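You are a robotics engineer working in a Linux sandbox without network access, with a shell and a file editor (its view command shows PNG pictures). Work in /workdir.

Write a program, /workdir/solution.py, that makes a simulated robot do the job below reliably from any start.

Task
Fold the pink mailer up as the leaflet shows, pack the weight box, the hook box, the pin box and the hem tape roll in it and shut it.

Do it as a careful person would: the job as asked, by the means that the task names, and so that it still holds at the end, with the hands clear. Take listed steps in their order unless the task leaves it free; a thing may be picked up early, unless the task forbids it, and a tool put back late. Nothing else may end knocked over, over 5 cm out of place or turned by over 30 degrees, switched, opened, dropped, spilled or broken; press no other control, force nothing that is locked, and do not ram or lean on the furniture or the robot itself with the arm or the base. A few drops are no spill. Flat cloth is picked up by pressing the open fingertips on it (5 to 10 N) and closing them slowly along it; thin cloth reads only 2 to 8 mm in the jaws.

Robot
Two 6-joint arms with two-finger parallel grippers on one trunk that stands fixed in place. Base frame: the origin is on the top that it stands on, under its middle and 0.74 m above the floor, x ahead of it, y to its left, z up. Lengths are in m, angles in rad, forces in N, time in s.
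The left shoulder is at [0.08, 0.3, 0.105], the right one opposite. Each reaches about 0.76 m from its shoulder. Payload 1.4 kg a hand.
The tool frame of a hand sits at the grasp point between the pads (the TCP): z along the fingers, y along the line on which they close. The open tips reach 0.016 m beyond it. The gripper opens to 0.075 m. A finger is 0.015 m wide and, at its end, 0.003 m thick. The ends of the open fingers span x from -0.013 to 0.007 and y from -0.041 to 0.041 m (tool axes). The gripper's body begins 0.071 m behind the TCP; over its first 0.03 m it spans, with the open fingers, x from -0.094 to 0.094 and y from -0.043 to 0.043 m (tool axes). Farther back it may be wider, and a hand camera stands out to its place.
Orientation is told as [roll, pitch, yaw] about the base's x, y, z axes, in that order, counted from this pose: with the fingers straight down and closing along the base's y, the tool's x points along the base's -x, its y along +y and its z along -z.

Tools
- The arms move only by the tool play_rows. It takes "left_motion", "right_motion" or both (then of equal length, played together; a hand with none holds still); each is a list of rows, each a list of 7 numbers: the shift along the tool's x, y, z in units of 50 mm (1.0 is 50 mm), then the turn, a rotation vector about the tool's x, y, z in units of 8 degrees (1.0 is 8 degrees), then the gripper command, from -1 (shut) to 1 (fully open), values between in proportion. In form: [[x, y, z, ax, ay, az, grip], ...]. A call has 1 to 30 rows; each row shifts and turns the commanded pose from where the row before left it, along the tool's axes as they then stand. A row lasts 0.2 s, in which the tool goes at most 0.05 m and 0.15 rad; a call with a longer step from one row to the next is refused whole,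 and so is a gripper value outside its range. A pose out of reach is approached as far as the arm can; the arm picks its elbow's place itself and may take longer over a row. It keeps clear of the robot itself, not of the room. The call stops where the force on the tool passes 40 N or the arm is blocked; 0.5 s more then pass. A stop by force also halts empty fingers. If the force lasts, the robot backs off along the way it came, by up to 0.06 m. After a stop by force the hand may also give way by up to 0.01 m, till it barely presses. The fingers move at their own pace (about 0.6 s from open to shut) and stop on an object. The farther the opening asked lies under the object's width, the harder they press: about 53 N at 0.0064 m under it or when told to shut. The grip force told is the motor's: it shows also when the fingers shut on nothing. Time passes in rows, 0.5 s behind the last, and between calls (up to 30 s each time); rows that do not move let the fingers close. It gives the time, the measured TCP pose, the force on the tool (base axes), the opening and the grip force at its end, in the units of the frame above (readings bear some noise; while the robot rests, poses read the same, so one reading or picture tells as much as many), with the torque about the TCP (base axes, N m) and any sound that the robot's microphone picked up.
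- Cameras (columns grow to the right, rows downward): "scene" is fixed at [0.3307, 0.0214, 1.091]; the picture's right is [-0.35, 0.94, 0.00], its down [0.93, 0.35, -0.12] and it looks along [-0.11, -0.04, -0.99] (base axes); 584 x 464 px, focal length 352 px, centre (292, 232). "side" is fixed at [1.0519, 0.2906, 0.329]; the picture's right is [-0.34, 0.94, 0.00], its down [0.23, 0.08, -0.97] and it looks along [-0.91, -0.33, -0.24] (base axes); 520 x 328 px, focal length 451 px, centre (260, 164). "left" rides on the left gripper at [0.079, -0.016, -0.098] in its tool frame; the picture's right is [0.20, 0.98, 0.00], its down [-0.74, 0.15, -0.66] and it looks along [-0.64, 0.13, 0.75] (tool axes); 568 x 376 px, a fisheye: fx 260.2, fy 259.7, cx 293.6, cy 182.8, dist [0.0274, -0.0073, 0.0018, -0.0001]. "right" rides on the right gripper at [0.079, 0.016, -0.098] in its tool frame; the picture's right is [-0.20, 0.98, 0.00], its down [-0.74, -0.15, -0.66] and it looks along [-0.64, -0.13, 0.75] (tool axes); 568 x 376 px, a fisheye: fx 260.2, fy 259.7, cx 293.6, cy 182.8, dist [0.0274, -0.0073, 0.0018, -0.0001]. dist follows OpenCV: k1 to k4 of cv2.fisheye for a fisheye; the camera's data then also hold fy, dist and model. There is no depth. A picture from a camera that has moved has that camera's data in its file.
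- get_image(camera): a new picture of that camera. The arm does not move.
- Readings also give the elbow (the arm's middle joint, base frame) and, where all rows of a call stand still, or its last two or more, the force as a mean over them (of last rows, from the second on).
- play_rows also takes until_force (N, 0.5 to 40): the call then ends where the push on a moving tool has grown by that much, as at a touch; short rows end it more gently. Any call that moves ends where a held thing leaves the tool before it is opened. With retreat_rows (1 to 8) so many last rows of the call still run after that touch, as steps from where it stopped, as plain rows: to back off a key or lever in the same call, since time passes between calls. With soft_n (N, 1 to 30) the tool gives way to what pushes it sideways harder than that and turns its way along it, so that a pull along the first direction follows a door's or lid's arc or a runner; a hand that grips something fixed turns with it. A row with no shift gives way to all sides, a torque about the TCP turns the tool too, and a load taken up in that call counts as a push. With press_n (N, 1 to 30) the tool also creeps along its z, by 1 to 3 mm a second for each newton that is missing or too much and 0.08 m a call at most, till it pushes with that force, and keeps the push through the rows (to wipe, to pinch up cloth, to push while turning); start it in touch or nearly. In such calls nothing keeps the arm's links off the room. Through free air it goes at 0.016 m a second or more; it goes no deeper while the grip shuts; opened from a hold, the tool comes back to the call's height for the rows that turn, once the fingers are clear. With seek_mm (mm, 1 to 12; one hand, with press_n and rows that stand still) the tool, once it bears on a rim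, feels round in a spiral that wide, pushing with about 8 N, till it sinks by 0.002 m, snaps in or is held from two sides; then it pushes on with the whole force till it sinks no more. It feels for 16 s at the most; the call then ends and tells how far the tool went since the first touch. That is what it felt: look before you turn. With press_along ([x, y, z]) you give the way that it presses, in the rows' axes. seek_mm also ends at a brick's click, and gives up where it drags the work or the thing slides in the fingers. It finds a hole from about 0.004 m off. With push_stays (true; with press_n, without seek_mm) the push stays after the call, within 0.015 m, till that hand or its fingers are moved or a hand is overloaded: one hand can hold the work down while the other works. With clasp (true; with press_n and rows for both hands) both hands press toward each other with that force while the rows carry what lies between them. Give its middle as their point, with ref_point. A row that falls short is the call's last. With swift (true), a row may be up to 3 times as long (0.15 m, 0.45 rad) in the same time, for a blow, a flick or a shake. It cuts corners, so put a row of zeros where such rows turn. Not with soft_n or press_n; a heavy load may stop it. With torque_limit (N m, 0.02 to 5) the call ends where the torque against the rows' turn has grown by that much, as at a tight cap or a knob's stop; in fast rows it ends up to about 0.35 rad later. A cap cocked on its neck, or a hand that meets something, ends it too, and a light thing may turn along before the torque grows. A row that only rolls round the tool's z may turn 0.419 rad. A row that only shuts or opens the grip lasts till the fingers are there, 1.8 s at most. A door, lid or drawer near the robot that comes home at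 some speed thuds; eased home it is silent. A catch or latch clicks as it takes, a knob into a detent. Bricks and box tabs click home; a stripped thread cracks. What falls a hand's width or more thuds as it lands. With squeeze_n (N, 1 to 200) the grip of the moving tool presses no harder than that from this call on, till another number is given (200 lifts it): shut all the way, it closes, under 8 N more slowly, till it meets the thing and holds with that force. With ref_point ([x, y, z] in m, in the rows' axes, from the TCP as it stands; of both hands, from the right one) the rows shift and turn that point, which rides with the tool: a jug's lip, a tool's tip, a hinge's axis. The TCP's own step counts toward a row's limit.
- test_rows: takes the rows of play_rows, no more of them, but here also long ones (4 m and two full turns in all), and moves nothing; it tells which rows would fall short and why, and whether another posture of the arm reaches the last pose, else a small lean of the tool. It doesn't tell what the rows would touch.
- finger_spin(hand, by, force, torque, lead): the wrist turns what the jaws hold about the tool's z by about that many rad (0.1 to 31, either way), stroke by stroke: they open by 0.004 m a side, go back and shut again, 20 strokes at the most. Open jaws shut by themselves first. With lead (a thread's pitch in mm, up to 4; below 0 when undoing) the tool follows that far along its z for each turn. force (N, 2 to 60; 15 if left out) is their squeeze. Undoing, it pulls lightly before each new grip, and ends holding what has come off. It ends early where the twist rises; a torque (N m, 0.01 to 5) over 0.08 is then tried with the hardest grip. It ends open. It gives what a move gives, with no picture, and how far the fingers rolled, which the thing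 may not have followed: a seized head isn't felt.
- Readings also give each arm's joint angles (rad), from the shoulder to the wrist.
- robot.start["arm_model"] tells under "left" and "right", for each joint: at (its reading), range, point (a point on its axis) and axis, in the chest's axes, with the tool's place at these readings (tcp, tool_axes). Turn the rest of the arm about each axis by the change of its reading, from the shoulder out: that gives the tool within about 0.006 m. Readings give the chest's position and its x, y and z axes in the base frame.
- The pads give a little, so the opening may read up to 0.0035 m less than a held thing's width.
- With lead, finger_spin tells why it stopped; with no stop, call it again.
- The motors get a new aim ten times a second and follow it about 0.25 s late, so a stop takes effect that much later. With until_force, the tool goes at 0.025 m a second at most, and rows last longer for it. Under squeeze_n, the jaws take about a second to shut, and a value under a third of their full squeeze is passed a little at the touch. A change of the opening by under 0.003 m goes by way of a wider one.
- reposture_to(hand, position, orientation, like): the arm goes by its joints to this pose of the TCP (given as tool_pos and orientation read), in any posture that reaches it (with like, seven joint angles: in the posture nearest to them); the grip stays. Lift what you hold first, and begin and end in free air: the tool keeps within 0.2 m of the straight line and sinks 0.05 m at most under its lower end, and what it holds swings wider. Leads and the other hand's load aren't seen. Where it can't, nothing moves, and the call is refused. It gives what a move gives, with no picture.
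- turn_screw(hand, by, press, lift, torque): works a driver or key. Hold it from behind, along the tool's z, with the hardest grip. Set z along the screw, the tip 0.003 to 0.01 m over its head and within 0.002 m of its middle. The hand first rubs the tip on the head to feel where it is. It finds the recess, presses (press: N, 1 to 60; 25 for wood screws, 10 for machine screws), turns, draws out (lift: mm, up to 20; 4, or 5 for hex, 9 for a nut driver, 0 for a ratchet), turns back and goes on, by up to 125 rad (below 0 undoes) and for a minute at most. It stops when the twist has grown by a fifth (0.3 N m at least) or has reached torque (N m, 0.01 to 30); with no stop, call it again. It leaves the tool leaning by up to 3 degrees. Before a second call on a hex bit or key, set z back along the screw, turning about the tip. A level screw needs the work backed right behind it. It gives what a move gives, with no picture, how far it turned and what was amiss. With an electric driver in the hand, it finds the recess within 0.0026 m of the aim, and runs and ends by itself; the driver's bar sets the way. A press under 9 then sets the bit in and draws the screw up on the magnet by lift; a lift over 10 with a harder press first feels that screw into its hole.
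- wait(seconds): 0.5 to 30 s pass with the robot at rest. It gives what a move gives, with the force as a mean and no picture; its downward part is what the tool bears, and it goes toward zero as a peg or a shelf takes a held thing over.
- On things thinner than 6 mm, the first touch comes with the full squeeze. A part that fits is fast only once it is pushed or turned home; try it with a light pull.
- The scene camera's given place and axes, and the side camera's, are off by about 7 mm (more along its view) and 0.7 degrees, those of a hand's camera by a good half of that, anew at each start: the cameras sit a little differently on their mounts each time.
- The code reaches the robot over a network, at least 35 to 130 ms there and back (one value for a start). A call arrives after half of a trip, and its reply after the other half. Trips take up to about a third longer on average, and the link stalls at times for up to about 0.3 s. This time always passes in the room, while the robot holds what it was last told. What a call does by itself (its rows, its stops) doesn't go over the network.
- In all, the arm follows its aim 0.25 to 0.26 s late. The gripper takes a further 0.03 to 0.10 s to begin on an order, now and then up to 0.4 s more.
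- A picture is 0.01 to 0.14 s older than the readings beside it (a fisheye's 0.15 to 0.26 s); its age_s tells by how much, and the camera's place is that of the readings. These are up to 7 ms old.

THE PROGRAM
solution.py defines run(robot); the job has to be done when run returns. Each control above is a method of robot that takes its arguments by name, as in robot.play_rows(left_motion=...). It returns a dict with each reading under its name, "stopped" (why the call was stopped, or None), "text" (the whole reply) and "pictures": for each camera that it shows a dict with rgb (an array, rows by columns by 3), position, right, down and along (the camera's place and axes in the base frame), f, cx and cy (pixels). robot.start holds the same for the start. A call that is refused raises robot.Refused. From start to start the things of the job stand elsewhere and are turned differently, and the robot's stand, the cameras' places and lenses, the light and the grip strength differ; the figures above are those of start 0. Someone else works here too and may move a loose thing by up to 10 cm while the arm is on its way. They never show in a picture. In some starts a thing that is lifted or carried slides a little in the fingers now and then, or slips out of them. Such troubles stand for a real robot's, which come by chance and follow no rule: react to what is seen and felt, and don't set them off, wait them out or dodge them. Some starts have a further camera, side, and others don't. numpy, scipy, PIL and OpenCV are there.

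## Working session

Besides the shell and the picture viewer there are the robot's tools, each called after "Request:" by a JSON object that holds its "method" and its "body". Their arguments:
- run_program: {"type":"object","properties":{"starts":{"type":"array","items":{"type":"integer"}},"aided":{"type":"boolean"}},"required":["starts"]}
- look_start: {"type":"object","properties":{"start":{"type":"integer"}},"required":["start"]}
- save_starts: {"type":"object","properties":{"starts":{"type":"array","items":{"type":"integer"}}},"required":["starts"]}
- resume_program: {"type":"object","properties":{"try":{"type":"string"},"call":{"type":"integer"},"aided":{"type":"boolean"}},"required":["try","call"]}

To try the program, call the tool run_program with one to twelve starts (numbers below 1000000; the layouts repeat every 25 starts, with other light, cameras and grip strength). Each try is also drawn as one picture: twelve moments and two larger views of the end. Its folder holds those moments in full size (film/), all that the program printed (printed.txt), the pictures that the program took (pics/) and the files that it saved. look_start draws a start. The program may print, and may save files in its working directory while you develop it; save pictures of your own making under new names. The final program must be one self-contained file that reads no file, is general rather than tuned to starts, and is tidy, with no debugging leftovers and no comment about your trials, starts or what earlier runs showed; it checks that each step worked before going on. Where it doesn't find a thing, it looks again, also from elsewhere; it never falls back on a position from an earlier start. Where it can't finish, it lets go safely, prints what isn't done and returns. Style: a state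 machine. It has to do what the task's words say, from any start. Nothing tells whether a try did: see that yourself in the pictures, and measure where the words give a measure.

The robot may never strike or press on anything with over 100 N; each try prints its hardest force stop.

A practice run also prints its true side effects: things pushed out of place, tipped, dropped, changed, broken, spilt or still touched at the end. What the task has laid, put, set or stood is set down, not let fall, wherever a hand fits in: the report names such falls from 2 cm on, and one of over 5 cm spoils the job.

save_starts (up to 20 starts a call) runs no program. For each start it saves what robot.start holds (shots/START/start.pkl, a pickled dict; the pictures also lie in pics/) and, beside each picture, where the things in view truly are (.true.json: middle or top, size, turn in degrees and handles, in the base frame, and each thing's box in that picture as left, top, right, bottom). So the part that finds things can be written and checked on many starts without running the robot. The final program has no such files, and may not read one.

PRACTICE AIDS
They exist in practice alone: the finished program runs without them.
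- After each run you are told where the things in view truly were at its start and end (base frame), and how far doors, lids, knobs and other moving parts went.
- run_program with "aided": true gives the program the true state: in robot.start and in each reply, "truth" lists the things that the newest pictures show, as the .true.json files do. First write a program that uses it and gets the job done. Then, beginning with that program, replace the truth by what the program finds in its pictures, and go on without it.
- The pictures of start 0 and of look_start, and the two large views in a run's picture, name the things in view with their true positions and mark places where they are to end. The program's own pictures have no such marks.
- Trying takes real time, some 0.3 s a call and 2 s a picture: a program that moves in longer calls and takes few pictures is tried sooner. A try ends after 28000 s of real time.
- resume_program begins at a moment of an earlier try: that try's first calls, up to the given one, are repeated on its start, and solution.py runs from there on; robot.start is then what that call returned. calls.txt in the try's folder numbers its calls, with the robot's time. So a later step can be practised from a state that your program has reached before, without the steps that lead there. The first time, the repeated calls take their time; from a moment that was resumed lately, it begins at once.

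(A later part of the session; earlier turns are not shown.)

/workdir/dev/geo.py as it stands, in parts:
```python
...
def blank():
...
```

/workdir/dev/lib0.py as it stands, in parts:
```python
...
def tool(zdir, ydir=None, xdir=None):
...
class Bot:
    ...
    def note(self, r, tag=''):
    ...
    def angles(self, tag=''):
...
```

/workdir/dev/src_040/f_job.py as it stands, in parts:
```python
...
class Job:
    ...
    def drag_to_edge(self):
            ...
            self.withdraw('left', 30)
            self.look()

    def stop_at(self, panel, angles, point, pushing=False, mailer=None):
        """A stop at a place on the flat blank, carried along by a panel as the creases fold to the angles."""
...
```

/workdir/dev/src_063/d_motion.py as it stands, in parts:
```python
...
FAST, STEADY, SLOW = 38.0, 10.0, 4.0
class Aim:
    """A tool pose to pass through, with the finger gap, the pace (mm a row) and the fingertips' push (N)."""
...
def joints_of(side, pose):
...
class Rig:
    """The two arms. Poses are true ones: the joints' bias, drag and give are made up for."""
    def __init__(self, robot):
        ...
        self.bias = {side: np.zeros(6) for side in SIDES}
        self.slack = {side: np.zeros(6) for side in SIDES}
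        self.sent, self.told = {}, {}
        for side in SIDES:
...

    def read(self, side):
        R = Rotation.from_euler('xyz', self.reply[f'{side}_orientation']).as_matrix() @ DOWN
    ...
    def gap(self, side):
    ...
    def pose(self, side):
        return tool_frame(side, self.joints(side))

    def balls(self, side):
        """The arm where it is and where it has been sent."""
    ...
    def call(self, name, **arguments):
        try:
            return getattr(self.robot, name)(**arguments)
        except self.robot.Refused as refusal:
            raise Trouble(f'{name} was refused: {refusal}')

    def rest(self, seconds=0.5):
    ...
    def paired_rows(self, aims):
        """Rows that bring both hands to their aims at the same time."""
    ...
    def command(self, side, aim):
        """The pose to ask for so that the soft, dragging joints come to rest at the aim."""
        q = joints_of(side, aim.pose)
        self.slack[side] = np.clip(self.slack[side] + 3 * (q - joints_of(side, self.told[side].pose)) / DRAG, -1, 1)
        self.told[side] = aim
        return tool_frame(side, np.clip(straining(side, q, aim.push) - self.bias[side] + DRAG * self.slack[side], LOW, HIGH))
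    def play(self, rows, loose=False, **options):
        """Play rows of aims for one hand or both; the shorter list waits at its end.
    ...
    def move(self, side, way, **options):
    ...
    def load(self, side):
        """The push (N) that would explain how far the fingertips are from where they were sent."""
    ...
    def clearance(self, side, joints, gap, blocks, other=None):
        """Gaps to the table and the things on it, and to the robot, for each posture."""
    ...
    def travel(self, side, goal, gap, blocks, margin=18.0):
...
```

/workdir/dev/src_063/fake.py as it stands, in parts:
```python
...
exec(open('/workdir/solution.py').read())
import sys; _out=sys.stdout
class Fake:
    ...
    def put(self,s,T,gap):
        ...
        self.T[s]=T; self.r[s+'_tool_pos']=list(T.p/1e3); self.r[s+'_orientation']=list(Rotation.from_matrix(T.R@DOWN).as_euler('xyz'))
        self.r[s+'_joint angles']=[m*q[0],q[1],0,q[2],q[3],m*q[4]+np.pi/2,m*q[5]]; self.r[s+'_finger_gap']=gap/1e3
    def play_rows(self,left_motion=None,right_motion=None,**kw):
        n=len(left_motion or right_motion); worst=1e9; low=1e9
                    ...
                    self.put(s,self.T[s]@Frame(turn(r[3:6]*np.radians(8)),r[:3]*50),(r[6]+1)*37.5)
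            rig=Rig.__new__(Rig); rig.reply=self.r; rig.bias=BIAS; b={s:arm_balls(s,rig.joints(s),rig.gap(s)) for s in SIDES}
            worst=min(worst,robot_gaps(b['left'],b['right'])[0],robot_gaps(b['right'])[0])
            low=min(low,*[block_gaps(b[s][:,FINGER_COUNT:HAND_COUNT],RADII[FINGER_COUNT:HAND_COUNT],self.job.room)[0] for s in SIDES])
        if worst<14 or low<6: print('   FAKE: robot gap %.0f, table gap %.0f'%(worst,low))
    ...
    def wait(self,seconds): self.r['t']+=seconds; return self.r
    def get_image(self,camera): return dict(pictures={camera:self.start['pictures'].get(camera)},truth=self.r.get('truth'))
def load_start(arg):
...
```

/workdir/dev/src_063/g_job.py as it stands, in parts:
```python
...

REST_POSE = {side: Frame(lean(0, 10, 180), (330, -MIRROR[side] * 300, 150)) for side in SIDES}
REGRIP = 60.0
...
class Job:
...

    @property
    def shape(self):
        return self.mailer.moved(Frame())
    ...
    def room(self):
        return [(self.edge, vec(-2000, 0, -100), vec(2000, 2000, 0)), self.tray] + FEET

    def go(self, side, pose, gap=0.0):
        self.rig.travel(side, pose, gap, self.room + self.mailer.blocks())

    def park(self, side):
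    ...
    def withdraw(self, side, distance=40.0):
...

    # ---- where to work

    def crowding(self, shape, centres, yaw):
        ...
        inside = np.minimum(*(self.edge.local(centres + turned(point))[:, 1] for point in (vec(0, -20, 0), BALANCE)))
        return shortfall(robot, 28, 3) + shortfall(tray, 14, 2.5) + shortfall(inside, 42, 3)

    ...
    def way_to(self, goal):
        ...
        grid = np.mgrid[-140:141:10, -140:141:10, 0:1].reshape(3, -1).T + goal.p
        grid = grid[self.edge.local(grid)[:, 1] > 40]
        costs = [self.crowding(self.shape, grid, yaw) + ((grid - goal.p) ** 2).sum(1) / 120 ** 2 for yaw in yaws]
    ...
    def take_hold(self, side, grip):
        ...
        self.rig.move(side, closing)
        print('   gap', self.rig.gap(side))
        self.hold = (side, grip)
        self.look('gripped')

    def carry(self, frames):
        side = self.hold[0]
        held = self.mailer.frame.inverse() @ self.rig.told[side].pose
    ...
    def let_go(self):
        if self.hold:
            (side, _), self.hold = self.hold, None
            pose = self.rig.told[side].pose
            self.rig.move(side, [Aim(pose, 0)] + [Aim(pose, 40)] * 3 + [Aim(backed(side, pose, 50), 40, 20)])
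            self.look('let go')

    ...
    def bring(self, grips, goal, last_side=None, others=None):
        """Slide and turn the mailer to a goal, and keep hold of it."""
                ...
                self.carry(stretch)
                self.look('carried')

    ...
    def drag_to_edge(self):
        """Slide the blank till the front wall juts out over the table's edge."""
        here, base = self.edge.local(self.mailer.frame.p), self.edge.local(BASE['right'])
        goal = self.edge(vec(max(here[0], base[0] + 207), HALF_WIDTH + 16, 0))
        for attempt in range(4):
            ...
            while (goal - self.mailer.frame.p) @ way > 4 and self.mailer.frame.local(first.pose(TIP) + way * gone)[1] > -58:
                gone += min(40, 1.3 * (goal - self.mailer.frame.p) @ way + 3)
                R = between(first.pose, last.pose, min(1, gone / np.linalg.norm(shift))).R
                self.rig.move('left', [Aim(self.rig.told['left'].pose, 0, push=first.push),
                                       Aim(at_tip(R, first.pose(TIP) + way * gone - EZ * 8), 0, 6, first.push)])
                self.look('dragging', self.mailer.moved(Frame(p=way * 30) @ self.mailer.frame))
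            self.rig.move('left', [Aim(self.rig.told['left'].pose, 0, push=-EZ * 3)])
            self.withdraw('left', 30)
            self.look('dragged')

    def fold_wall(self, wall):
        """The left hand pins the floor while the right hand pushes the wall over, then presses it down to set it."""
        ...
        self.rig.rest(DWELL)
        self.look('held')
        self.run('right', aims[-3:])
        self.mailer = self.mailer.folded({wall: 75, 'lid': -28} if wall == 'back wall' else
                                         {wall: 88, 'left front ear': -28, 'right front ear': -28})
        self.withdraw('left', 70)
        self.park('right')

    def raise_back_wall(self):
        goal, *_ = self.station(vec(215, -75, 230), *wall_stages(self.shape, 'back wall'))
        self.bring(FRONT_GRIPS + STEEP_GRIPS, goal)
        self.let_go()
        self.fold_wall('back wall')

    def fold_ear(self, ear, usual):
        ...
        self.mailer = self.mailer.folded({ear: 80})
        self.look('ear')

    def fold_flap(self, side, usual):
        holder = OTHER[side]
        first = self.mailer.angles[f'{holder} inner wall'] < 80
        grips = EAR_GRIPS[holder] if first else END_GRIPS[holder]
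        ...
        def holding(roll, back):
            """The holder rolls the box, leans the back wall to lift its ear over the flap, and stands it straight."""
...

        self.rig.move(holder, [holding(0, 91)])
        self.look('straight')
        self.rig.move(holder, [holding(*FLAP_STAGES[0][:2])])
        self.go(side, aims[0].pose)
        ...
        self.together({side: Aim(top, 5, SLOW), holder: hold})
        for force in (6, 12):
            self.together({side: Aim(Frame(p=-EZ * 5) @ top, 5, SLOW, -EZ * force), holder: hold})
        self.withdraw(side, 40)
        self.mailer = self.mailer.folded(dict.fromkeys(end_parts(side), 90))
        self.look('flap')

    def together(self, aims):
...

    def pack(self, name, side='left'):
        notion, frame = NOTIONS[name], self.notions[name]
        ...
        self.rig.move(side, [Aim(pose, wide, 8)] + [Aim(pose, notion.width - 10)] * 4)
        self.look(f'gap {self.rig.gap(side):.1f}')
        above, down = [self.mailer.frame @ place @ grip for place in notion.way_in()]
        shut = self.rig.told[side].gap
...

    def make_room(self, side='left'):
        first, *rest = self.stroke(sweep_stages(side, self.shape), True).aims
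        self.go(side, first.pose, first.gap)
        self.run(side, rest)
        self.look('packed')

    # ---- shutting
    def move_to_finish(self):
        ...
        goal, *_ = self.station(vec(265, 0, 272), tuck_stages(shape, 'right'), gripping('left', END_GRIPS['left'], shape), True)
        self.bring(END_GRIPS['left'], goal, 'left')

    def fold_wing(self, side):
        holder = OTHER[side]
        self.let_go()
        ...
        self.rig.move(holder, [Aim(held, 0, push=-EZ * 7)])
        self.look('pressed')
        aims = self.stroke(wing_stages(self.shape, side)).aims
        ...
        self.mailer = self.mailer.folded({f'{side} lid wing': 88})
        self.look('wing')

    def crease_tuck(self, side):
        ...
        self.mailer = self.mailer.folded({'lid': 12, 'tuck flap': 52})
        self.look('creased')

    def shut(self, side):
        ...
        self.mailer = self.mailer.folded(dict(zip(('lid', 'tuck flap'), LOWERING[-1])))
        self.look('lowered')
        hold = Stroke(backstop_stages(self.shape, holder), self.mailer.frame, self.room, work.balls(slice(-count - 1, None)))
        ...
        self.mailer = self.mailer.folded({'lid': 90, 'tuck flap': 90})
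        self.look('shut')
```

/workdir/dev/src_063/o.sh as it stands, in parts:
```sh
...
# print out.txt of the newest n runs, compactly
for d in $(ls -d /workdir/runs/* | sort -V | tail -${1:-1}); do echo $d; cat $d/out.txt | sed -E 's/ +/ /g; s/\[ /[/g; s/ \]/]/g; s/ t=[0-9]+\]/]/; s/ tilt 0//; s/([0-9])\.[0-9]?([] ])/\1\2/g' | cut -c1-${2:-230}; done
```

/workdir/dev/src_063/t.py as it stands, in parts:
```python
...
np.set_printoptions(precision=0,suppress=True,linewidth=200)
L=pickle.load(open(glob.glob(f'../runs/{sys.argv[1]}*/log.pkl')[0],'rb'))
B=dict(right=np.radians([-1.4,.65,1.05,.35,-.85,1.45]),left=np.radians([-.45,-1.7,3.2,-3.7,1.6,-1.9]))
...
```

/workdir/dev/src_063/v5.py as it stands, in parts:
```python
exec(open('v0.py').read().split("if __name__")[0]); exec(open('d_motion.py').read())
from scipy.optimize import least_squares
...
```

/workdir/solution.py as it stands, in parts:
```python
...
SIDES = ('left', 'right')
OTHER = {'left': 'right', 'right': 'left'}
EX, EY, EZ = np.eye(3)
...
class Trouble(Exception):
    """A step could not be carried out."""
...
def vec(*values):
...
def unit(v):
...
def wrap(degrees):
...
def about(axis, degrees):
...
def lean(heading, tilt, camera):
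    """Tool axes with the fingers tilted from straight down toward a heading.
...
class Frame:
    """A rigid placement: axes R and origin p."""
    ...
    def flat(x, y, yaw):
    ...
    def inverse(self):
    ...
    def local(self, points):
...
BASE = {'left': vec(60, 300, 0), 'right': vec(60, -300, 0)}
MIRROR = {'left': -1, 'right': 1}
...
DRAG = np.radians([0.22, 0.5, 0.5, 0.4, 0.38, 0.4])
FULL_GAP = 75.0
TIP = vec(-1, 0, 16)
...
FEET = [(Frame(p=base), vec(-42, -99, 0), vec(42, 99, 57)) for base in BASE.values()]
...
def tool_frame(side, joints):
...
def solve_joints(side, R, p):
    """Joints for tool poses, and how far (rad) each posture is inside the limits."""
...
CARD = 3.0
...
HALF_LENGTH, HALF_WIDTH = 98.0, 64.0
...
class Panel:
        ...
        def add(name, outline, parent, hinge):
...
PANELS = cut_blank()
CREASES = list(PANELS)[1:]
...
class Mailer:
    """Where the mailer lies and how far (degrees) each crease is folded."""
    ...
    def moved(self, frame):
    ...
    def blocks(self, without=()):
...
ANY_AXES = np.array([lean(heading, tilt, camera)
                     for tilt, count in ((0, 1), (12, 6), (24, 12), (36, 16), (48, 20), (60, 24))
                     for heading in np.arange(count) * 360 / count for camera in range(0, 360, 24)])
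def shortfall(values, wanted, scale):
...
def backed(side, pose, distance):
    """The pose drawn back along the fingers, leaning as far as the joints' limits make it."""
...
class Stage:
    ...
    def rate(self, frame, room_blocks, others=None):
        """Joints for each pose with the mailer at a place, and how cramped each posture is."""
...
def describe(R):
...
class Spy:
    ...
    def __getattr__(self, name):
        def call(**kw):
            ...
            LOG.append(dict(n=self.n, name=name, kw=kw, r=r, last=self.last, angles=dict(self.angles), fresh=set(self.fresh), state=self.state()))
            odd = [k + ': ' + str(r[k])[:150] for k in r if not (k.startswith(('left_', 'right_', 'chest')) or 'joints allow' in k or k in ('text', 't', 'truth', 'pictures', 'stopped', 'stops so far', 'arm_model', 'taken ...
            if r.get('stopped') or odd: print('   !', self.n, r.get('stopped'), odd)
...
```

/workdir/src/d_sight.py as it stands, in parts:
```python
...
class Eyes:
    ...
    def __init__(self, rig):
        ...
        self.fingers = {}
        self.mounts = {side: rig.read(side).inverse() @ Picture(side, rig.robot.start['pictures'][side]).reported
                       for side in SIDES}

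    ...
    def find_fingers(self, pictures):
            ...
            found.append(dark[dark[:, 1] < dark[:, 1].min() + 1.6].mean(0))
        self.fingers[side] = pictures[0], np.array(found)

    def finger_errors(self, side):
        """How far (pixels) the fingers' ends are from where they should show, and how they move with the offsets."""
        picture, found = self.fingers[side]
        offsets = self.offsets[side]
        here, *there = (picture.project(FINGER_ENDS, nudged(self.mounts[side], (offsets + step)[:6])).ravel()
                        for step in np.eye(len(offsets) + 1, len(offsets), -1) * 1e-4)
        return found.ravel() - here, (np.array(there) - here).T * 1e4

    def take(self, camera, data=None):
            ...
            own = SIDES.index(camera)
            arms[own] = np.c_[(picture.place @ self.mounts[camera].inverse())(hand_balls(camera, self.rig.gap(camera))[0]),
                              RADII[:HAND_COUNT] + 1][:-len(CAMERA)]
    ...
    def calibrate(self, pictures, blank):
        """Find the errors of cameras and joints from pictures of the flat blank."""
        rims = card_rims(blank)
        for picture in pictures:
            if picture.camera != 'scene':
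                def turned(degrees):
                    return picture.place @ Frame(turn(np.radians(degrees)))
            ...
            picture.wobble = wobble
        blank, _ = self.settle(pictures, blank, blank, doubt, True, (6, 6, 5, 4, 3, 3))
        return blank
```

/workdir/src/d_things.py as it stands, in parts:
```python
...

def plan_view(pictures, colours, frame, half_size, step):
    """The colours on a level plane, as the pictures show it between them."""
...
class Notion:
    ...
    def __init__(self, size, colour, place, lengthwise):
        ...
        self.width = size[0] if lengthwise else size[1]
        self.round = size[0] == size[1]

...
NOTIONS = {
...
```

```bash
cd /workdir/src; python3 - <<'E'
s=open('d_motion.py').read()
s=s.replace("""        self.slack = {side: np.zeros(6) for side in SIDES}
""","""        self.foot = {side: Frame() for side in SIDES}
        self.slack = {side: np.zeros(6) for side in SIDES}
        self.clicks = 0
""")
s=s.replace("""    def read(self, side):""","""    def correct(self, side, bias, shift):
        self.bias[side], self.foot[side] = bias, Frame(p=shift)
        self.told[side] = Aim(self.foot[side] @ tool_frame(side, joints_of(side, self.told[side].pose) + bias), self.told[side].gap)

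    def read(self, side):""")
s=s.replace("return tool_frame(side, self.joints(side))","return self.foot[side] @ tool_frame(side, self.joints(side))")
s=s.replace("""            return getattr(self.robot, name)(**arguments)
        except self.robot.Refused as refusal:
            raise Trouble(f'{name} was refused: {refusal}')
""","""            reply = getattr(self.robot, name)(**arguments)
        except self.robot.Refused as refusal:
            raise Trouble(f'{name} was refused: {refusal}')
        self.clicks += str(reply.get('heard')).count('click')
        return reply
""")
s=s.replace("""        q = joints_of(side, aim.pose)
        self.slack[side] = np.clip(self.slack[side] + 3 * (q - joints_of(side, self.told[side].pose)) / DRAG, -1, 1)
""","""        q, last = (joints_of(side, self.foot[side].inverse() @ pose) for pose in (aim.pose, self.told[side].pose))
        self.slack[side] = np.clip(self.slack[side] + 3 * (q - last) / DRAG, -1, 1)
""")
open('d_motion.py','w').write(s)

s=open('d_sight.py').read()
s=s.replace("""        rims = card_rims(blank)
        for picture in pictures:""","""        rims = card_rims(blank)
        for side in SIDES:
            self.find_fingers([picture for picture in pictures if picture.camera == side])
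        for picture in pictures:""")
s=s.replace("""(6, 6, 5, 4, 3, 3))
        return blank""","""(6, 6, 5, 4, 3, 3))
        for side in SIDES:
            self.rig.correct(side, self.offsets[side][6:12], self.offsets[side][12:])
        return blank

    def showing(self, side, pose, points):
        \"\"\"The share of some points that a hand's camera would have in clear view from a pose.\"\"\"
        lens = self.lenses[side]
        u, v = (lens.project(points, pose @ self.mounts[side]) - lens.centre).T
        return np.mean((v > 15 - lens.centre[1]) & (v < 15 + 0.5 * np.abs(u)) & (np.hypot(u, v) < 0.95 * FIELD * lens.focal[0]))""")
s=s.replace("""        self.mounts = {side: rig.read(side).inverse() @ Picture(side, rig.robot.start['pictures'][side]).reported
                       for side in SIDES}""","""        self.lenses = {side: Picture(side, rig.robot.start['pictures'][side]) for side in SIDES}
        self.mounts = {side: rig.read(side).inverse() @ self.lenses[side].reported for side in SIDES}""")
s=s.replace("""        self.fingers[side] = pictures[0], np.array(found)""","""        self.fingers[side] = np.array(found)""")
s=s.replace("""        picture, found = self.fingers[side]
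        offsets = self.offsets[side]
        here, *there = (picture.project(""","""        offsets = self.offsets[side]
        here, *there = (self.lenses[side].project(""").replace("return found.ravel() - here","return self.fingers[side].ravel() - here")
s=s.replace("""            arms[own] = np.c_[(picture.place @ self.mounts[camera].inverse())(hand""","""            tool = picture.place @ nudged(self.mounts[camera], self.offsets[camera][:6]).inverse()
            arms[own] = np.c_[tool(hand""")
open('d_sight.py','w').write(s)

s=open('g_job.py').read()
a=s.index('REST_POSE = '); b=s.index('    @property\n    def shape')
s=s[:a]+'''WATCH_POSE = {side: Frame(lean(60 * m, 40, -100 * m), (340, -290 * m, 200)) for side, m in MIRROR.items()}
CAMERAS = ('scene',) + SIDES
REGRIP = 60.0
DWELL = 8.0


class Job:
    def __init__(self, robot):
        self.rig = Rig(robot)
        self.eyes = Eyes(self.rig)
        self.mailer = self.edge = self.tray = self.hold = None
        self.notions, self.packed, self.locked = {}, [], []
        self.swept = False

'''+s[b:]
s=s.replace("REST_POSE","WATCH_POSE")
s=s.replace("""        return [(self.edge, vec(-2000, 0, -100), vec(2000, 2000, 0)), self.tray] + FEET
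""","""        return [(self.edge, vec(-2000, 0, -100), vec(2000, 2000, 0)), self.tray] + FEET

    def angle(self, crease):
        return self.mailer.angles[crease]
""")
s=s.replace("shortfall(inside, 42, 3)","shortfall(inside, 36, 3)").replace("[:, 1] > 40]","[:, 1] > 34]").replace("HALF_WIDTH + 16, 0","HALF_WIDTH + 8, 0")
s=s.replace("""    # ---- where to work
""",'''    # ---- looking

    def viewpoints(self, side, count=6):
        """Hand poses, as unlike each other as may be, from which the camera sees much of the blank."""
        random, rim = self.rig.random, card_rims(self.mailer)
        axes = ANY_AXES[random.integers(len(ANY_AXES), size=2500)]
        places = random.uniform((140, -200, 80), (400, 200, 180), (len(axes), 3))
        joints, room = solve_joints(side, axes, places)
        joints = joints[room > 0.25]
        things, robot = self.rig.clearance(side, joints, FULL_GAP, self.room)
        joints = joints[(things > 55) & (robot > 65)]
        showing = np.array([self.eyes.showing(side, tool_frame(side, q), rim) for q in joints])
        joints = joints[showing > np.percentile(showing, 60)] * vec(2, 1, 1, 1, 1, 0.7)
        chosen = [self.rig.joints(side) * vec(2, 1, 1, 1, 1, 0.7)]
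        for _ in range(count):
            chosen.append(joints[np.linalg.norm(joints[:, None] - chosen, axis=2).min(1).argmax()])
        return [tool_frame(side, q / vec(2, 1, 1, 1, 1, 0.7)) for q in sorted(chosen[1:], key=lambda q: q[5])]

    def survey(self):
        """Find the blank, learn from it how the cameras and joints err, and then find the table's edge and the tray."""
        scenes, views = [self.eyes.take('scene')], []
        found = self.eyes.search(scenes[0], Mailer(Frame()), range(0, 360, 8))
        self.mailer, _ = self.eyes.fit(scenes, found, np.r_[12, 12, 5, [0] * len(CREASES)])
        self.edge = find_edge(scenes, self.mailer.frame)
        self.tray = Frame(), vec(-800, -800, 0), vec(800, 800, 26)
        for side in SIDES:
            for number, pose in enumerate(self.viewpoints(side)):
                self.rig.travel(side, pose, FULL_GAP, self.room, 40)
                self.rig.rest()
                views.append(self.eyes.take(side))
                if side == 'left' and number % 2:
                    scenes.append(self.eyes.take('scene'))
            self.rig.travel(side, WATCH_POSE[side], FULL_GAP, self.room, 40)
        self.mailer = self.eyes.calibrate(scenes[:1] + views, self.mailer)
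        for scene in scenes[1:]:
            scene.place = scenes[0].place
        self.edge = find_edge(scenes, self.mailer.frame)
        self.tray = find_tray(scenes), -np.r_[TRAY_SIZE, 0] / 2, np.r_[TRAY_SIZE, 52] / 2
        for name in NOTIONS:
            self.spot(name, scenes, self.tray[0].p, 150)

    def look(self, *worked, shift=8.0):
        """Bring what is known of the mailer up to date; the `worked` creases may be far from where they are thought."""
        doubts = [20 if name in worked else 6 if abs(self.angle(name)) > 10 else 3 for name in CREASES]
        pictures = [self.eyes.take(camera) for camera in CAMERAS]
        self.mailer = self.eyes.track(pictures, self.mailer, np.r_[shift, shift, shift / 2.5, doubts])

    def inside(self, point):
        """Whether a point lies over the box's floor."""
        return (np.abs(self.mailer.frame.local(point)[:2]) < (HALF_LENGTH, HALF_WIDTH)).all()

    def standing(self, point):
        """The point dropped onto what is under it."""
        on_tray = (np.abs(self.tray[0].local(point)[:2]) < self.tray[2][:2]).all()
        return np.r_[point[:2], TRAY_FLOOR if on_tray else CARD if self.inside(point) else 0]

    def spot(self, name, pictures, near, reach):
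        """Note where a thing stands, if the pictures show it within reach of a point."""
        frame = NOTIONS[name].find(pictures, self.standing(near), reach)
        if frame is not None and self.standing(frame.p)[2] != frame.p[2]:
            frame = NOTIONS[name].find(pictures, self.standing(frame.p), 20)
        if frame is not None:
            self.notions[name] = frame
        return frame is not None

    def hunt(self, name, side):
        """Look for a thing with a hand's camera and with the scene's, from one place after another."""
        tray, box = self.tray[0].p, self.mailer.frame.p
        for place in (tray, (tray + box) / 2, box):
            away = place - BASE[side]
            heading, reach = np.degrees(np.arctan2(away[1], away[0])), np.clip(np.linalg.norm(away) - 60, 220, 420)
            self.go(side, Frame(lean(heading, 12, heading + 180), BASE[side] + unit(away) * reach + EZ * 175), FULL_GAP)
            if self.spot(name, [self.eyes.take(side)], place, 170) or self.spot(name, [self.eyes.take('scene')], place, 330):
                return
        raise Trouble(f'the {name} is not to be seen')

    # ---- where to work
''')
# holding
s=s.replace("""        print('   gap', self.rig.gap(side))
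        self.hold = (side, grip)
        self.look('gripped')
""","""        self.hold = (side, grip)
        if self.rig.gap(side) < 1:
            raise Trouble(f'the fingers missed the {grip.panel}')
        self.look(shift=12)
""")
s=s.replace("self.look('let go')","self.look(grip.panel)").replace("(side, _), self.hold = self.hold, None","(side, grip), self.hold = self.hold, None")
s=s.replace("self.look('carried')","self.look(shift=15)")
s=s.replace("""                self.look('dragging', self.mailer.moved(Frame(p=way * 30) @ self.mailer.frame))""","""                self.mailer = self.mailer.moved(Frame(p=way * 0.75 * stride) @ self.mailer.frame)
                self.look(shift=12)""")
s=s.replace("""                gone += min(40, 1.3 * (goal - self.mailer.frame.p) @ way + 3)
""","""                stride = min(40, 1.3 * (goal - self.mailer.frame.p) @ way + 3)
                gone += stride
""")
s=s.replace("""            self.look('dragged')
""","""            self.look()
        raise Trouble('the blank does not slide to the edge')
""")
s=s.replace("        self.look('held')\n","")
s=s.replace("""        self.withdraw('left', 70)
        self.park('right')
""","""        self.withdraw('left', 70)
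        self.park('right')
        self.look(*([wall, 'lid'] if wall == 'back wall' else [wall, 'left front ear', 'right front ear']))

    def raise_front_wall(self):
        self.drag_to_edge()
        self.fold_wall('front wall')
""")
s=s.replace("self.look('ear')","self.look(ear, PANELS[ear].parent)")
s=s.replace("""        self.look('straight')
""","")
s=s.replace("""        for force in (6, 12):
""","""        for force in (6, 12):
""")
s=s.replace("""        self.rig.move(holder, [holding(0, 91)])
""","""        clicks = self.rig.clicks
        self.rig.move(holder, [holding(0, 91)])
""")
s=s.replace("""        self.mailer = self.mailer.folded(dict.fromkeys(end_parts(side), 90))
        self.look('flap')
""","""        if self.rig.clicks > clicks:
            self.locked.append(side)
        self.mailer = self.mailer.folded({**dict.fromkeys(end_parts(side), 90), 'front wall': 89, 'back wall': 89})
        self.look(*flap_parts(side) * (side not in self.locked), shift=12)
""")
s=s.replace("first = self.mailer.angles[f'{holder} inner wall'] < 80","first = holder not in self.locked")
a=s.index("    def pack(self"); b=s.index("    def make_room")
s=s[:a]+'''    def choose_grip(self, name, side):
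        """A hand pose in the thing's own frame that suits both picking it up and setting it into the box."""
        notion, others = NOTIONS[name], self.rig.balls(OTHER[side])
        grips = notion.grips()
        loose = [NOTIONS[other].block(place) for other, place in self.notions.items() if other != name]
        bare = [block for block in self.room if block is not self.tray]
        placing = sum(hand_stage(side, [place @ grip for grip in grips], self.shape.blocks(), notion.width)
                      .rate(self.mailer.frame, self.room, others)[1] for place in notion.way_in())
        turns = [Frame.flat(0, 0, yaw) for yaw in range(0, 360, 20 if notion.round else 180)]
        picking = [hand_stage(side, [self.notions[name] @ turned @ grip for grip in grips], loose + self.mailer.blocks(), notion.wide)
                   .rate(Frame(), bare, others)[1] for turned in turns]
        costs = np.array(picking) + placing + [(grip.R[2, 0] * 4) ** 2 for grip in grips]
        if costs.min() > 400:
            raise Trouble(f'the {name} is out of reach')
        turned, grip = np.unravel_index(costs.argmin(), costs.shape)
        print('   grip', name, costs.min().round(), describe(self.notions[name].R @ turns[turned].R @ grips[grip].R))
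        return turns[turned], grips[grip]

    def approach(self, name, side):
        """Bring the open hand over a thing, going after it if it has moved; returns the grip and the pose for it."""
        for _ in range(4):
            if name not in self.notions:
                self.hunt(name, side)
            if self.inside(self.notions[name].p):
                return None, None
            turned, grip = self.choose_grip(name, side)
            expected = self.notions.pop(name) @ turned
            self.go(side, backed(side, expected @ grip, 60), NOTIONS[name].wide)
            if self.spot(name, [self.eyes.take(side)], expected.p, 120):
                off = expected.inverse() @ self.notions[name]
                swing = 0 if NOTIONS[name].round else wrap(2 * off.yaw) / 2
                print('   seen', off.p, round(swing), round(NOTIONS[name].score, 2))
                if np.linalg.norm(off.p) < 15 and abs(swing) < 15:
                    return grip, expected @ Frame(about(EZ, swing), off.p) @ grip
        raise Trouble(f'the hand does not get over the {name}')

    def pack(self, name, side='left'):
        notion = NOTIONS[name]
        self.let_go()
        self.park(OTHER[side])
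        grip, pose = self.approach(name, side)
        if grip is not None:
            shut = notion.width - 10
            self.rig.move(side, [Aim(backed(side, pose, 30), notion.wide), Aim(pose, notion.wide, 8)] + [Aim(pose, shut)] * 4)
            del self.notions[name]
            if abs(self.rig.gap(side) - notion.width) > 5:
                raise Trouble(f'the fingers missed the {name}')
            above, down = [self.mailer.frame @ place @ grip for place in notion.way_in()]
            self.rig.move(side, [Aim(backed(side, pose, 70), shut, 15)])
            self.rig.travel(side, above, shut, self.room + self.mailer.blocks(), 40)
            self.eyes.take(side)
            self.run(side, [Aim(Frame(p=EZ * 10) @ down, shut, 12), Aim(down, shut, SLOW)])
            self.rig.move(side, [Aim(down, notion.width + 6)] * 3 + [Aim(above, notion.width + 6, 14)])
            self.spot(name, [self.eyes.take(side)], self.mailer.frame(notion.place), 40)
            print('   placed', round(notion.score, 2))
        self.packed.append(name)
        self.look()

'''+s[b:]
s=s.replace("""        self.run(side, rest)
        self.look('packed')""","""        self.run(side, rest)
        self.swept = True
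        self.look()""")
s=s.replace("""        self.bring(END_GRIPS['left'], goal, 'left')
""","""        self.bring(END_GRIPS['left'], goal, 'left')
        self.let_go()
        self.finishing = True
""").replace("self.swept = False","self.swept = self.finishing = False")
s=s.replace("self.look('pressed')","self.look()").replace("self.look('wing')","self.look(f'{side} lid wing')")
s=s.replace("""        self.look(f'gap {self.rig.gap(side):.1f}')
        self.run(side, [Aim(aim.pose, 0, 8""","""        if self.rig.gap(side) < 1:
            raise Trouble('the fingers missed the tuck flap')
        self.run(side, [Aim(aim.pose, 0, 8""")
s=s.replace("self.look('creased')","self.look('lid', 'tuck flap', shift=12)").replace("self.look('lowered')","self.look('lid', 'tuck flap')").replace("self.look('shut')","self.look('lid', 'tuck flap')")
s+='''
    def clear_hands(self):
        """Let go of whatever is held, draw both hands back and bring them to where they watch."""
        self.hold = None
        for side in SIDES:
            told = self.rig.told[side]
            if np.linalg.norm(told.pose.p - WATCH_POSE[side].p) > 40:
                self.rig.move(side, [Aim(told.pose, told.gap)] + [Aim(told.pose, min(FULL_GAP, self.rig.gap(side) + 24))] * 3, loose=True)
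                self.withdraw(side, 50)
        for side in SIDES:
            self.park(side)


# ---------------------------------------------------------------- the state machine

class State:
    """A step of the job: how to do it, how to tell that it is done, and the earlier steps that must still hold."""

    def __init__(self, name, act, done, needs=()):
        self.name, self.act, self.done, self.needs = name, act, done, needs
        self.tries = 0


def states_of(job):
    def folded(crease, least):
        return lambda: job.angle(crease) >= least

    def ear(side, wall, usual):
        name = f'{side} {wall} ear'
        return State(f'fold in the {name}', lambda: job.fold_ear(name, usual), lambda: side in job.locked or job.angle(name) >= 62)

    def flap(side, usual):
        return State(f'roll in the {side} wall', lambda: job.fold_flap(side, usual), lambda: side in job.locked,
                     [f'fold in the {end} {wall} ear' for end in SIDES for wall in ('front', 'back')])

    def packing(name):
        return State(f'pack the {name}', lambda: job.pack(name), lambda: name in job.packed)

    def wing(side):
        return State(f'fold the {side} lid wing', lambda: job.fold_wing(side), folded(f'{side} lid wing', 70))

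    return [
        State('survey the table', job.survey, lambda: bool(job.notions)),
        State('fold up the front wall', job.raise_front_wall, folded('front wall', 72)),
        State('fold up the back wall', job.raise_back_wall, folded('back wall', 52)),
        ear('right', 'front', vec(240, -55, 275)), ear('right', 'back', vec(230, -55, 270)),
        ear('left', 'front', vec(250, -75, 270)), ear('left', 'back', vec(250, -75, 270)),
        flap('left', vec(250, -85, 270)), flap('right', vec(230, 10, 285)),
        State('set the box between the arms', job.move_to_finish, lambda: job.finishing),
        packing('weight box'), packing('hook box'),
        State('push the first two boxes back', job.make_room, lambda: job.swept),
        packing('pin box'), packing('hem tape roll'),
        wing('right'), wing('left'),
        State('fold the tuck flap', lambda: job.crease_tuck('right'), folded('tuck flap', 35)),
        State('shut the lid', lambda: job.shut('right'), lambda: job.angle('lid') >= 84 and job.angle('tuck flap') >= 78),
    ]


def work_through(job, states, most_tries=3):
    """Go from state to state; returns those that are not done."""
    numbers, number = {state.name: number for number, state in enumerate(states)}, 0
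    while number < len(states):
        state = states[number]
        lapsed = [numbers[name] for name in state.needs if not states[numbers[name]].done()]
        if state.done():
            number += 1
        elif lapsed:
            number = min(lapsed)
        elif state.tries == most_tries:
            break
        else:
            state.tries += 1
            print(state.name)
            try:
                state.act()
            except Trouble as trouble:
                print(f'  {trouble}')
                job.clear_hands()
                job.look(shift=25)
    return states[number:]
'''
open('g_job.py','w').write(s)
s=open('d_things.py').read()
s=s.replace("        self.round = size","        self.wide = min(FULL_GAP, self.width + 24)\n        self.round = size")
open('d_things.py','w').write(s)
E
cat > dev_rig.py <<'E'


import pickle, builtins, time, base64, zlib, traceback
_out = open('out.txt', 'w')
def print(*a, **k):
    builtins.print(*a, **k, file=_out, flush=True)
np.set_printoptions(precision=1, suppress=True, linewidth=200)
LOG = []; LOOKS = []; STATE = None
SHORT = {n: ''.join(w[0] for w in n.split()) if n != 'lid' else 'lid' for n in CREASES}
def plain(o):
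    """Objects as builtins, so that they pickle anywhere."""
    if isinstance(o,(Frame,Mailer,Aim)): return ('@',type(o).__name__,plain(o.__dict__))
    if isinstance(o,Grip): return ('@','Grip',all_grips().index(o))
    if isinstance(o,np.ndarray): return ('@','a',o.tolist())
    if isinstance(o,np.generic): return o.item()
    if isinstance(o,dict): return {k:plain(v) for k,v in o.items()}
    if isinstance(o,(list,tuple)): return type(o)(plain(v) for v in o)
    return o
def unplain(o):
    if isinstance(o,tuple) and o[:1]==('@',):
        if o[1]=='a': return np.array(o[2])
        if o[1]=='Grip': return all_grips()[o[2]]
        x=object.__new__(globals()[o[1]]); x.__dict__.update(unplain(o[2])); return x
    if isinstance(o,dict): return {k:unplain(v) for k,v in o.items()}
    if isinstance(o,(list,tuple)): return type(o)(unplain(v) for v in o)
    return o
def all_grips(): return FRONT_GRIPS+STEEP_GRIPS+sum(EAR_GRIPS.values(),[])+sum(END_GRIPS.values(),[])+sum(TUCK_GRIPS.values(),[])
class Spy:
    """Wraps the robot: logs every call and keeps the newest truth."""
    def __init__(self, robot):
        self.robot, self.start, self.Refused = robot, robot.start, robot.Refused
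        self.job = None; self.n = 0; self.angles = dict.fromkeys(CREASES, 0.0); self.things = {}; self.fresh = set(); self.last = robot.start; self.G=Frame(); self.number=0
        if STATE: self.__dict__.update(unplain(STATE['spy'])); self.start={**STATE['last'],**robot.start,'pictures':{c:dict(d,rgb=np.zeros(d['shape'])) for c,d in STATE['lens'].items()}}; self.last=self.start
        self.take(robot.start); LOG.append(dict(n=self.n, name='start', r=self.start))
    def take(self, r):
        for t in r.get('truth') or []:
            self.things[t['name']] = t
            if t['name'].startswith('pink') and 'now' in t: self.angles[t['name'][12:]] = t['now']; self.fresh.add(t['name'][12:])
    def __getattr__(self, name):
        def call(**kw):
            r = getattr(self.robot, name)(**kw); self.n += 1
            if 'left_tool_pos' in r: self.last = r; self.fresh = set()
            self.take(r); slim={k:v for k,v in r.items() if k not in('truth','text')}
            if name=='get_image': slim['pictures']={c:dict(d,rgb=cv2.imencode('.png',np.asarray(d['rgb']),[cv2.IMWRITE_PNG_COMPRESSION,1])[1].tobytes()) for c,d in r['pictures'].items()}
            LOG.append(dict(n=self.n, name=name, kw=kw, r=slim, last={k:v for k,v in self.last.items() if k not in('truth','text','pictures')}, angles=dict(self.angles), fresh=set(self.fresh), state=self.state()))
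            odd = [k + ': ' + str(r[k])[:150] for k in r if not (k.startswith(('left_', 'right_', 'chest')) or 'joints allow' in k or k in ('text', 't', 'truth', 'pictures', 'stopped', 'stops so far', 'arm_model', 'taken'))]
            if r.get('stopped') or odd: print('   !', self.n, r.get('stopped'), odd)
            return r
        return call
    def state(self):
        j=self.job; pick=lambda o,*skip:plain({k:v for k,v in o.__dict__.items() if k not in skip and not callable(v) or isinstance(v,Frame)})
        return dict(job=pick(j,'rig','eyes'),rig=pick(j.rig,'robot','reply','random'),eyes=pick(j.eyes,'rig','lenses'),
            spy=plain(dict(n=self.n,G=self.G,number=self.number,angles=self.angles,things={k:v for k,v in self.things.items() if k in ('pink mailer','notions order tray') or k in NOTIONS})))
    def mailer(self):
        t = self.things['pink mailer']
        return Mailer(self.G@Frame.flat(t['centre'][0] * 1e3, t['centre'][1] * 1e3, t['yaw']), self.angles)
    def tell(self, tag='', only=None):
        t = self.things.get('pink mailer')
        if t: print(f'  [{self.n} t={self.last["t"]:.0f}] {tag}', [round(v * 1e3) for v in t['centre'][:2]], t['yaw'], 'tilt', t['tilt'], ' '.join(f'{SHORT[k]}={v:.0f}' for k, v in self.angles.items() if abs(v) > 1.5 and k in self.fresh and (only is None or k in only)))
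def run(robot):
    spy = Spy(robot)
    try:
        main(spy)
    except Exception:
        print(traceback.format_exc()[-900:])
    finally:
        pickle.dump(LOG, open('log.pkl', 'wb')); pickle.dump(LOOKS, open('looks.pkl', 'wb'))
E
cat > dev_job.py <<'E'
def dev_job(spy,truthful=True,slow=False):
    job=spy.job=Job(spy); rig,eyes=job.rig,job.eyes; fake=isinstance(spy.robot,globals().get('Fake',int))
    if STATE:
        for o,k in ((job,'job'),(rig,'rig'),(eyes,'eyes')): o.__dict__.update(unplain(STATE[k]))
    shown=dict(spy.angles); real_track=getattr(eyes,'track',None); real_calibrate=eyes.calibrate; real_spot=job.spot
    true=lambda n:spy.G@Frame(about(EZ,spy.things[n]['yaw']),vec(*spy.things[n]['centre'][:2],spy.things[n].get('foot_top_z',[0])[0])*1e3)
    def track(pictures,expected,doubt,*a,**k):
        if fake: return expected
        if 'pink mailer' not in spy.things: return real_track(pictures,expected,doubt,*a,**k)
        truth=spy.mailer(); got=None if truthful else real_track(pictures,expected,doubt,*a,**k)
        LOOKS.append(plain(dict(n=spy.n,cameras=[p.camera for p in pictures],expected=expected,doubt=doubt,truth=truth,fresh=sorted(spy.fresh),got=got,number=spy.number,a=a,k=k)))
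        changed=[n for n in spy.fresh if abs(spy.angles[n]-shown[n])>4]; shown.update({n:spy.angles[n] for n in changed})
        if truthful:
            if changed or slow: spy.tell('',None if slow else changed)
            return Mailer(truth.frame,{**expected.angles,**{n:truth.angles[n] for n in spy.fresh}})
        d=truth.frame.inverse()@got.frame; bad={SHORT[n]:round(got.angles[n]-truth.angles[n]) for n in spy.fresh if abs(got.angles[n]-truth.angles[n])>8}
        off=np.linalg.norm(d.p)>4.5 or abs(d.yaw)>2
        if changed or bad or off or slow: spy.tell((f'OFF {d.p[:2]} {d.yaw:.1f} ' if off else '')+(str(bad) if bad else ''),None if slow else changed)
        return got
    eyes.track=track
    def calibrate(pictures,blank):
        if not fake: blank=real_calibrate(pictures,blank)
        if 'pink mailer' in spy.things:
            if fake: return spy.mailer()
            d=spy.mailer().frame; spy.G=blank.frame@d.inverse(); print('   gauge',blank.frame.p[:2]-d.p[:2],round(spy.G.yaw,1),'edges',min(n for n,_ in eyes.note[:-2]),max(e or 9 for _,e in eyes.note[:-2]),*[np.degrees(rig.bias[c]).round().astype(int).tolist() for c in SIDES])
        return blank
    eyes.calibrate=calibrate
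    def spot(name,pictures,near,reach):
        if fake: job.notions[name]=true(name); NOTIONS[name].score=1; return True
        found=real_spot(name,pictures,near,reach)
        if name in spy.things:
            d=true(name).inverse()@job.notions[name] if found else None
            if not found or np.linalg.norm(d.p[:2])>4 or spy.things[name]['tilt']>3: print('    spot',spy.n,name,pictures[0].camera,found and d.p[:2],round(NOTIONS[name].score,2),'tilt',spy.things[name]['tilt'],job.mailer.frame.local(true(name).p).round())
        return found
    job.spot=spot
    if fake:
        globals()['find_tray']=lambda pictures:Frame.flat(*true('notions order tray').p[:2],spy.things['notions order tray']['yaw'])
        spy.robot.job=job
        def follow(stages,*a,**k):
            for aims in stages: rig.play(rig.paired_rows(aims))
        rig.follow=follow
    R=lambda:job.mailer.frame.R.T
    def run(side,aims):
        for k,a in enumerate(aims):
            rig.move(side,[a]); spy.tell(f'{k} err {R()@(rig.pose(side)(TIP)-a.pose(TIP))} load {R()@rig.load(side)} |{np.linalg.norm(a.push):.1f}|')
    def together(aims):
        rig.play(rig.paired_rows(aims),True); side=next(iter(aims)); a=aims[side]
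        spy.tell(f'err {R()@(rig.pose(side)(TIP)-a.pose(TIP))} load {R()@rig.load(side)} ff {R()@a.push} gap {a.gap:.0f}/{rig.gap(side):.1f}')
    rig.watch=lambda lags,extra: slow and spy.tell(' '.join(f'{s[0]} lag {R()@l} x {R()@extra[s]} ff {R()@(rig.told[s].push-extra[s])}' for s,l in lags.items()))
    if slow and not fake: job.together=together; job.run=run
    return job
def dev_states(spy,job,until=None,tries=3):
    states=states_of(job)
    for k,s in enumerate(states):
        def act(k=k,a=s.act): spy.number=k; print('   @',spy.n,round(spy.last['t'])); a()
        s.act=act
        if k<spy.number and not any(s.name in t.needs for t in states[spy.number:]): s.done=lambda:True
    left=work_through(job,states[:until],tries); print('LEFT',[s.name for s in left][:1])
    if 'pink mailer' in spy.things and not hasattr(spy.robot,'T'):
        F=spy.mailer().frame; spy.fresh=set(CREASES); spy.tell('END'); print('    ',[(n[:4],F.local(spy.G(np.array(t['centre'])*1e3)).round().astype(int).tolist(),t['tilt']) for n,t in spy.things.items() if n in NOTIONS])
E
cat > mk.sh <<'E'
#!/bin/bash
# mk.sh xN.py [RUN CALL]
cd /workdir/src; cat [a-z]_*.py dev_rig.py dev_job.py $1 > ../solution.py
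[ -n "$2" ] && python3 - $2 $3 >> ../solution.py <<'EOP'
import sys,pickle,glob,numpy as np
L=pickle.load(open(glob.glob(f'../runs/{sys.argv[1]}*/log.pkl')[0],'rb')); e=[e for e in L if e['n']==int(sys.argv[2])][0]
lens={c:{**{k:np.asarray(v).tolist() for k,v in d.items() if k!='rgb'},'shape':list(np.shape(d['rgb']))} for c,d in L[0]['r']['pictures'].items()}
print('STATE =',repr({**e['state'],'lens':lens,'last':{k:np.asarray(v).tolist() for k,v in e['last'].items() if k!='arm_model'}}))
EOP
python3 -m py_compile ../solution.py
E
cat > x4.py <<'E'
def main(spy):
    job=dev_job(spy); dev_states(spy,job,tries=2); job.clear_hands(); job.look()
E
python3 - <<'E'
s=open('fake.py').read()
s=s.replace("self.r[s+'_finger_gap']=gap/1e3","self.r[s+'_finger_gap']=self.squeeze(s,gap)/1e3")
s=s.replace("    def play_rows(","""    def squeeze(self,s,gap):
        self.r['heard']='click' if gap==5 else None
        if not self.r['heard']: del self.r['heard']
        return next((n.width-1 for n in NOTIONS.values() if abs(gap-n.width+10)<1e-3),max(gap,2.5))
    def play_rows(""")
s=s.replace("rig.bias=BIAS;","rig.bias=self.job.rig.bias;").replace("self.job.room)","self.job.room[:2])")
s=s.replace("return dict(pictures={camera:self.start['pictures'].get(camera)},truth=self.r.get('truth'))","return dict(pictures={camera:self.start['pictures'].get(camera)})")
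s=s.replace("import sys; _out=sys.stdout","import sys; _out=sys.stdout; LOG=type('N',(),{'append':lambda *a:None})()")
open('fake.py','w').write(s)
E
./mk.sh x4.py; time OMP_NUM_THREADS=1 python3 fake.py 4 2>&1 | cut -c1-150
```

```text
survey the table
   @ 0 0
fold up the front wall
   @ 42 60
   stroke left 1 0 0 12>-14 c140 | 24>-45 c141
   press 2 2 24>-45 c-145
   stroke right 7 0 0 0 0 0 0 0 0 0 0 1 0 0 0 48>99 c-154 | 60>104 c-155 | 48>99 c-154 | 36>90 c-152
fold up the back wall
   @ 77 108
   station 61 39 [175. -35.] 245 work 17 hold 9
   way 8
   legs 60.0 [('left', '32>-160 c-6', [-50.0, -57.0, 35.0], 11), ('right', '32>-160 c-6', [-50.0, -57.0, 35.0], 5)]
   press 49 49 12>-54 c52
   stroke right 17 0 0 0 1 2 0 1 0 0 0 0 0 0 0 60>80 c117 | 60>80 c143 | 60>95 c144 | 60>95 c165 | 60>110 c-174 | 60>124 c-141 | 48>137 c-120 | 36>132
fold in the right front ear
   @ 120 186
   station 6 24 [260. -55.] 275 work 16 hold 0
   way 6
   legs 0.0 [('left', '30>6 c177', [-50.0, -67.0, 36.0], 4)]
   stroke right 30 0 0 0 2 4 1 0 0 0 0 0 12>-25 c-61 | 24>4 c-62 | 24>34 c-60 | 36>49 c-57 | 48>58 c-73 | 48>76 c-111 | 48>94 c-118
fold in the right back ear
   @ 137 207
   station 61 30 [260. -55.] 275 work 30 hold 0
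   legs 0.0 [('left', '30>6 c177', [-50.0, -67.0, 36.0], 1)]
   stroke right 30 0 2 2 1 1 0 0 0 0 0 0 48>112 c166 | 48>112 c138 | 48>94 c142 | 48>76 c141 | 48>58 c136 | 48>40 c147 | 48>40 c167 | 48>40 c-164 | 48
fold in the left front ear
   @ 144 222
   station 1 14 [260. -55.] 275 work 14 hold 0
   legs 0.0 [('right', '16>165 c1', [50.0, -67.0, 36.0], 1)]
   stroke left 14 2 4 1 0 0 0 0 0 0 0 0 48>-85 c47 | 48>-67 c72 | 48>-85 c77 | 48>-85 c112
fold in the left back ear
   @ 162 245
   station 61 35 [260. -55.] 275 work 35 hold 0
   legs 0.0 [('right', '16>165 c1', [50.0, -67.0, 36.0], 1)]
   stroke left 36 0 2 2 1 1 0 0 0 2 0 0 48>-103 c-167 | 48>-85 c-162 | 48>-67 c-140 | 48>-49 c-134 | 48>-31 c-146 | 48>-31 c-170 | 48>-31 c157
roll in the left wall
   @ 171 270
   station 61 41 [250. -65.] 255 work 29 hold 2
   way 0
   legs 0.0 [('right', '16>165 c1', [50.0, -67.0, 36.0], 3)]
   legs 4.0 [('right', '25>90 c-90', [95.0, 20.0, 26.0], 1)]
   stroke left 29 0 0 0 0 0 0 0 0 3 1 1 1 56>-90 c174 | 58>-90 c175 | 38>-64 c177 | 37>-26 c171 | 36>-19 c167 | 36>-18 c166
roll in the left wall
   @ 216 320
   station 50 31 [250. -65.] 255 work 29 hold 3
   legs 5.0 [('right', '25>90 c-90', [95.0, 20.0, 26.0], 1)]
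   stroke left 29 0 0 0 0 0 0 0 0 3 1 1 1 56>-90 c174 | 58>-90 c175 | 38>-64 c177 | 37>-26 c171 | 36>-19 c167 | 36>-18 c166
LEFT ['roll in the left wall']
4 robot time 369 cpu 31.8
real	0m32.554s
user	0m32.195s
sys	0m0.236s
```

```bash
cd /workdir/src; sed -i "s/'click' if gap==5 else/'click' if abs(gap-5)<1e-3 else/" fake.py; cat > fk.sh <<'E'
#!/bin/bash
# dry-run several starts, two at a time; show only what is odd
cd /workdir/src; printf '%s\n' "$@" | OMP_NUM_THREADS=1 xargs -P2 -I{} sh -c 'python3 fake.py {} > /tmp/fake_{}.txt 2>&1'
for n in "$@"; do awk '/^[a-z]/{s=$0} /FAKE|^  [a-z]|Error|line [0-9]|LEFT|robot time/{print "  " s ": " $0} /^   (station|stroke|hold|press|grip|backstop|way)/{c=($1=="station"||$1=="stroke")?$3:($1=="grip")?$(NF-2):$2; if (c>70) print "  " s ":" substr($0,1,60)}' /tmp/fake_$n.txt | sed -E 's/ +/ /g' | cut -c1-150; done
E
chmod +x fk.sh; time ./fk.sh 4 0 1 6 8 9 11 12 17 18
```

```text
 fold the right lid wing: a place is out of reach
 fold the right lid wing: a place is out of reach
 fold the right lid wing: LEFT ['fold the right lid wing']
 fold the right lid wing: 4 robot time 499 cpu 32.4
 pack the hook box: the hook box is out of reach
 pack the hook box: the hook box is out of reach
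 pack the hook box: LEFT ['pack the hook box']
 pack the hook box: 0 robot time 376 cpu 30.1
 fold the right lid wing: a place is out of reach
 fold the right lid wing: a place is out of reach
 fold the right lid wing: LEFT ['fold the right lid wing']
 fold the right lid wing: 1 robot time 477 cpu 33.1
 fold the right lid wing: a place is out of reach
 fold the right lid wing: a place is out of reach
 fold the right lid wing: LEFT ['fold the right lid wing']
 fold the right lid wing: 6 robot time 475 cpu 31.0
 fold in the right front ear: way 80
 fold in the right front ear: FAKE: robot gap 7, table gap 93
 roll in the left wall: FAKE: robot gap -5, table gap 79
 roll in the left wall: FAKE: robot gap -19, table gap 76
 roll in the left wall: FAKE: robot gap -19, table gap 66
 roll in the left wall: FAKE: robot gap -19, table gap 14
 roll in the left wall: FAKE: robot gap -19, table gap 15
 roll in the left wall: FAKE: robot gap -16, table gap 15
 roll in the left wall: FAKE: robot gap -5, table gap 79
 roll in the left wall: FAKE: robot gap -4, table gap 66
 roll in the left wall: FAKE: robot gap -1, table gap 49
 roll in the left wall: FAKE: robot gap 0, table gap 33
 roll in the left wall: FAKE: robot gap 0, table gap 39
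 roll in the left wall: FAKE: robot gap 0, table gap 39
 roll in the left wall: FAKE: robot gap 0, table gap 39
 roll in the left wall: FAKE: robot gap 0, table gap 39
 roll in the left wall: FAKE: robot gap 0, table gap 34
 roll in the left wall: FAKE: robot gap 0, table gap 34
 roll in the left wall: FAKE: robot gap 0, table gap 34
 roll in the left wall: FAKE: robot gap 0, table gap 52
 roll in the left wall: FAKE: robot gap 0, table gap 92
 roll in the left wall: FAKE: robot gap 0, table gap 92
 roll in the left wall: FAKE: robot gap 0, table gap 81
 roll in the left wall: FAKE: robot gap 0, table gap 71
 roll in the left wall: FAKE: robot gap 0, table gap 76
 roll in the right wall: FAKE: robot gap 3, table gap 93
 fold the right lid wing: a place is out of reach
 fold the right lid wing: a place is out of reach
 fold the right lid wing: LEFT ['fold the right lid wing']
 fold the right lid wing: 8 robot time 490 cpu 23.9
 fold up the back wall: station 61 89 [195. -55.] 230 work 16 hold 26
 fold in the left front ear: no free way for the left arm
 fold in the left front ear: no free way for the left arm
 fold in the left front ear: LEFT ['fold in the left front ear']
 fold in the left front ear: 9 robot time 268 cpu 19.0
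 fold up the front wall: FAKE: robot gap 42, table gap -0
 fold in the right front ear: no free way for the right arm
 set the box between the arms: station 61 117 [245. 40.] 287 work 104 hold 0
 fold the tuck flap: stroke right 104 4 3 6 17 36 18 10 6 3 0 75>108 c85 | 75>
 shut the lid: a place is out of reach
 shut the lid: a place is out of reach
 shut the lid: LEFT ['shut the lid']
 shut the lid: 11 robot time 649 cpu 34.4
 fold in the left front ear: no free way for the left arm
 fold in the left front ear: no free way for the left arm
 fold in the left front ear: LEFT ['fold in the left front ear']
 fold in the left front ear: 12 robot time 270 cpu 20.0
 fold in the right front ear: FAKE: robot gap 1, table gap 78
 fold in the left front ear: no free way for the left arm
 fold in the left front ear: no free way for the left arm
 fold in the left front ear: LEFT ['fold in the left front ear']
 fold in the left front ear: 17 robot time 275 cpu 19.7
 fold in the right front ear: FAKE: robot gap 12, table gap 78
 fold in the left front ear: no free way for the left arm
 fold in the left front ear: no free way for the left arm
 fold in the left front ear: LEFT ['fold in the left front ear']
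 fold in the left front ear: 18 robot time 258 cpu 19.4
real	2m18.128s
user	4m23.439s
sys	0m1.699s
```

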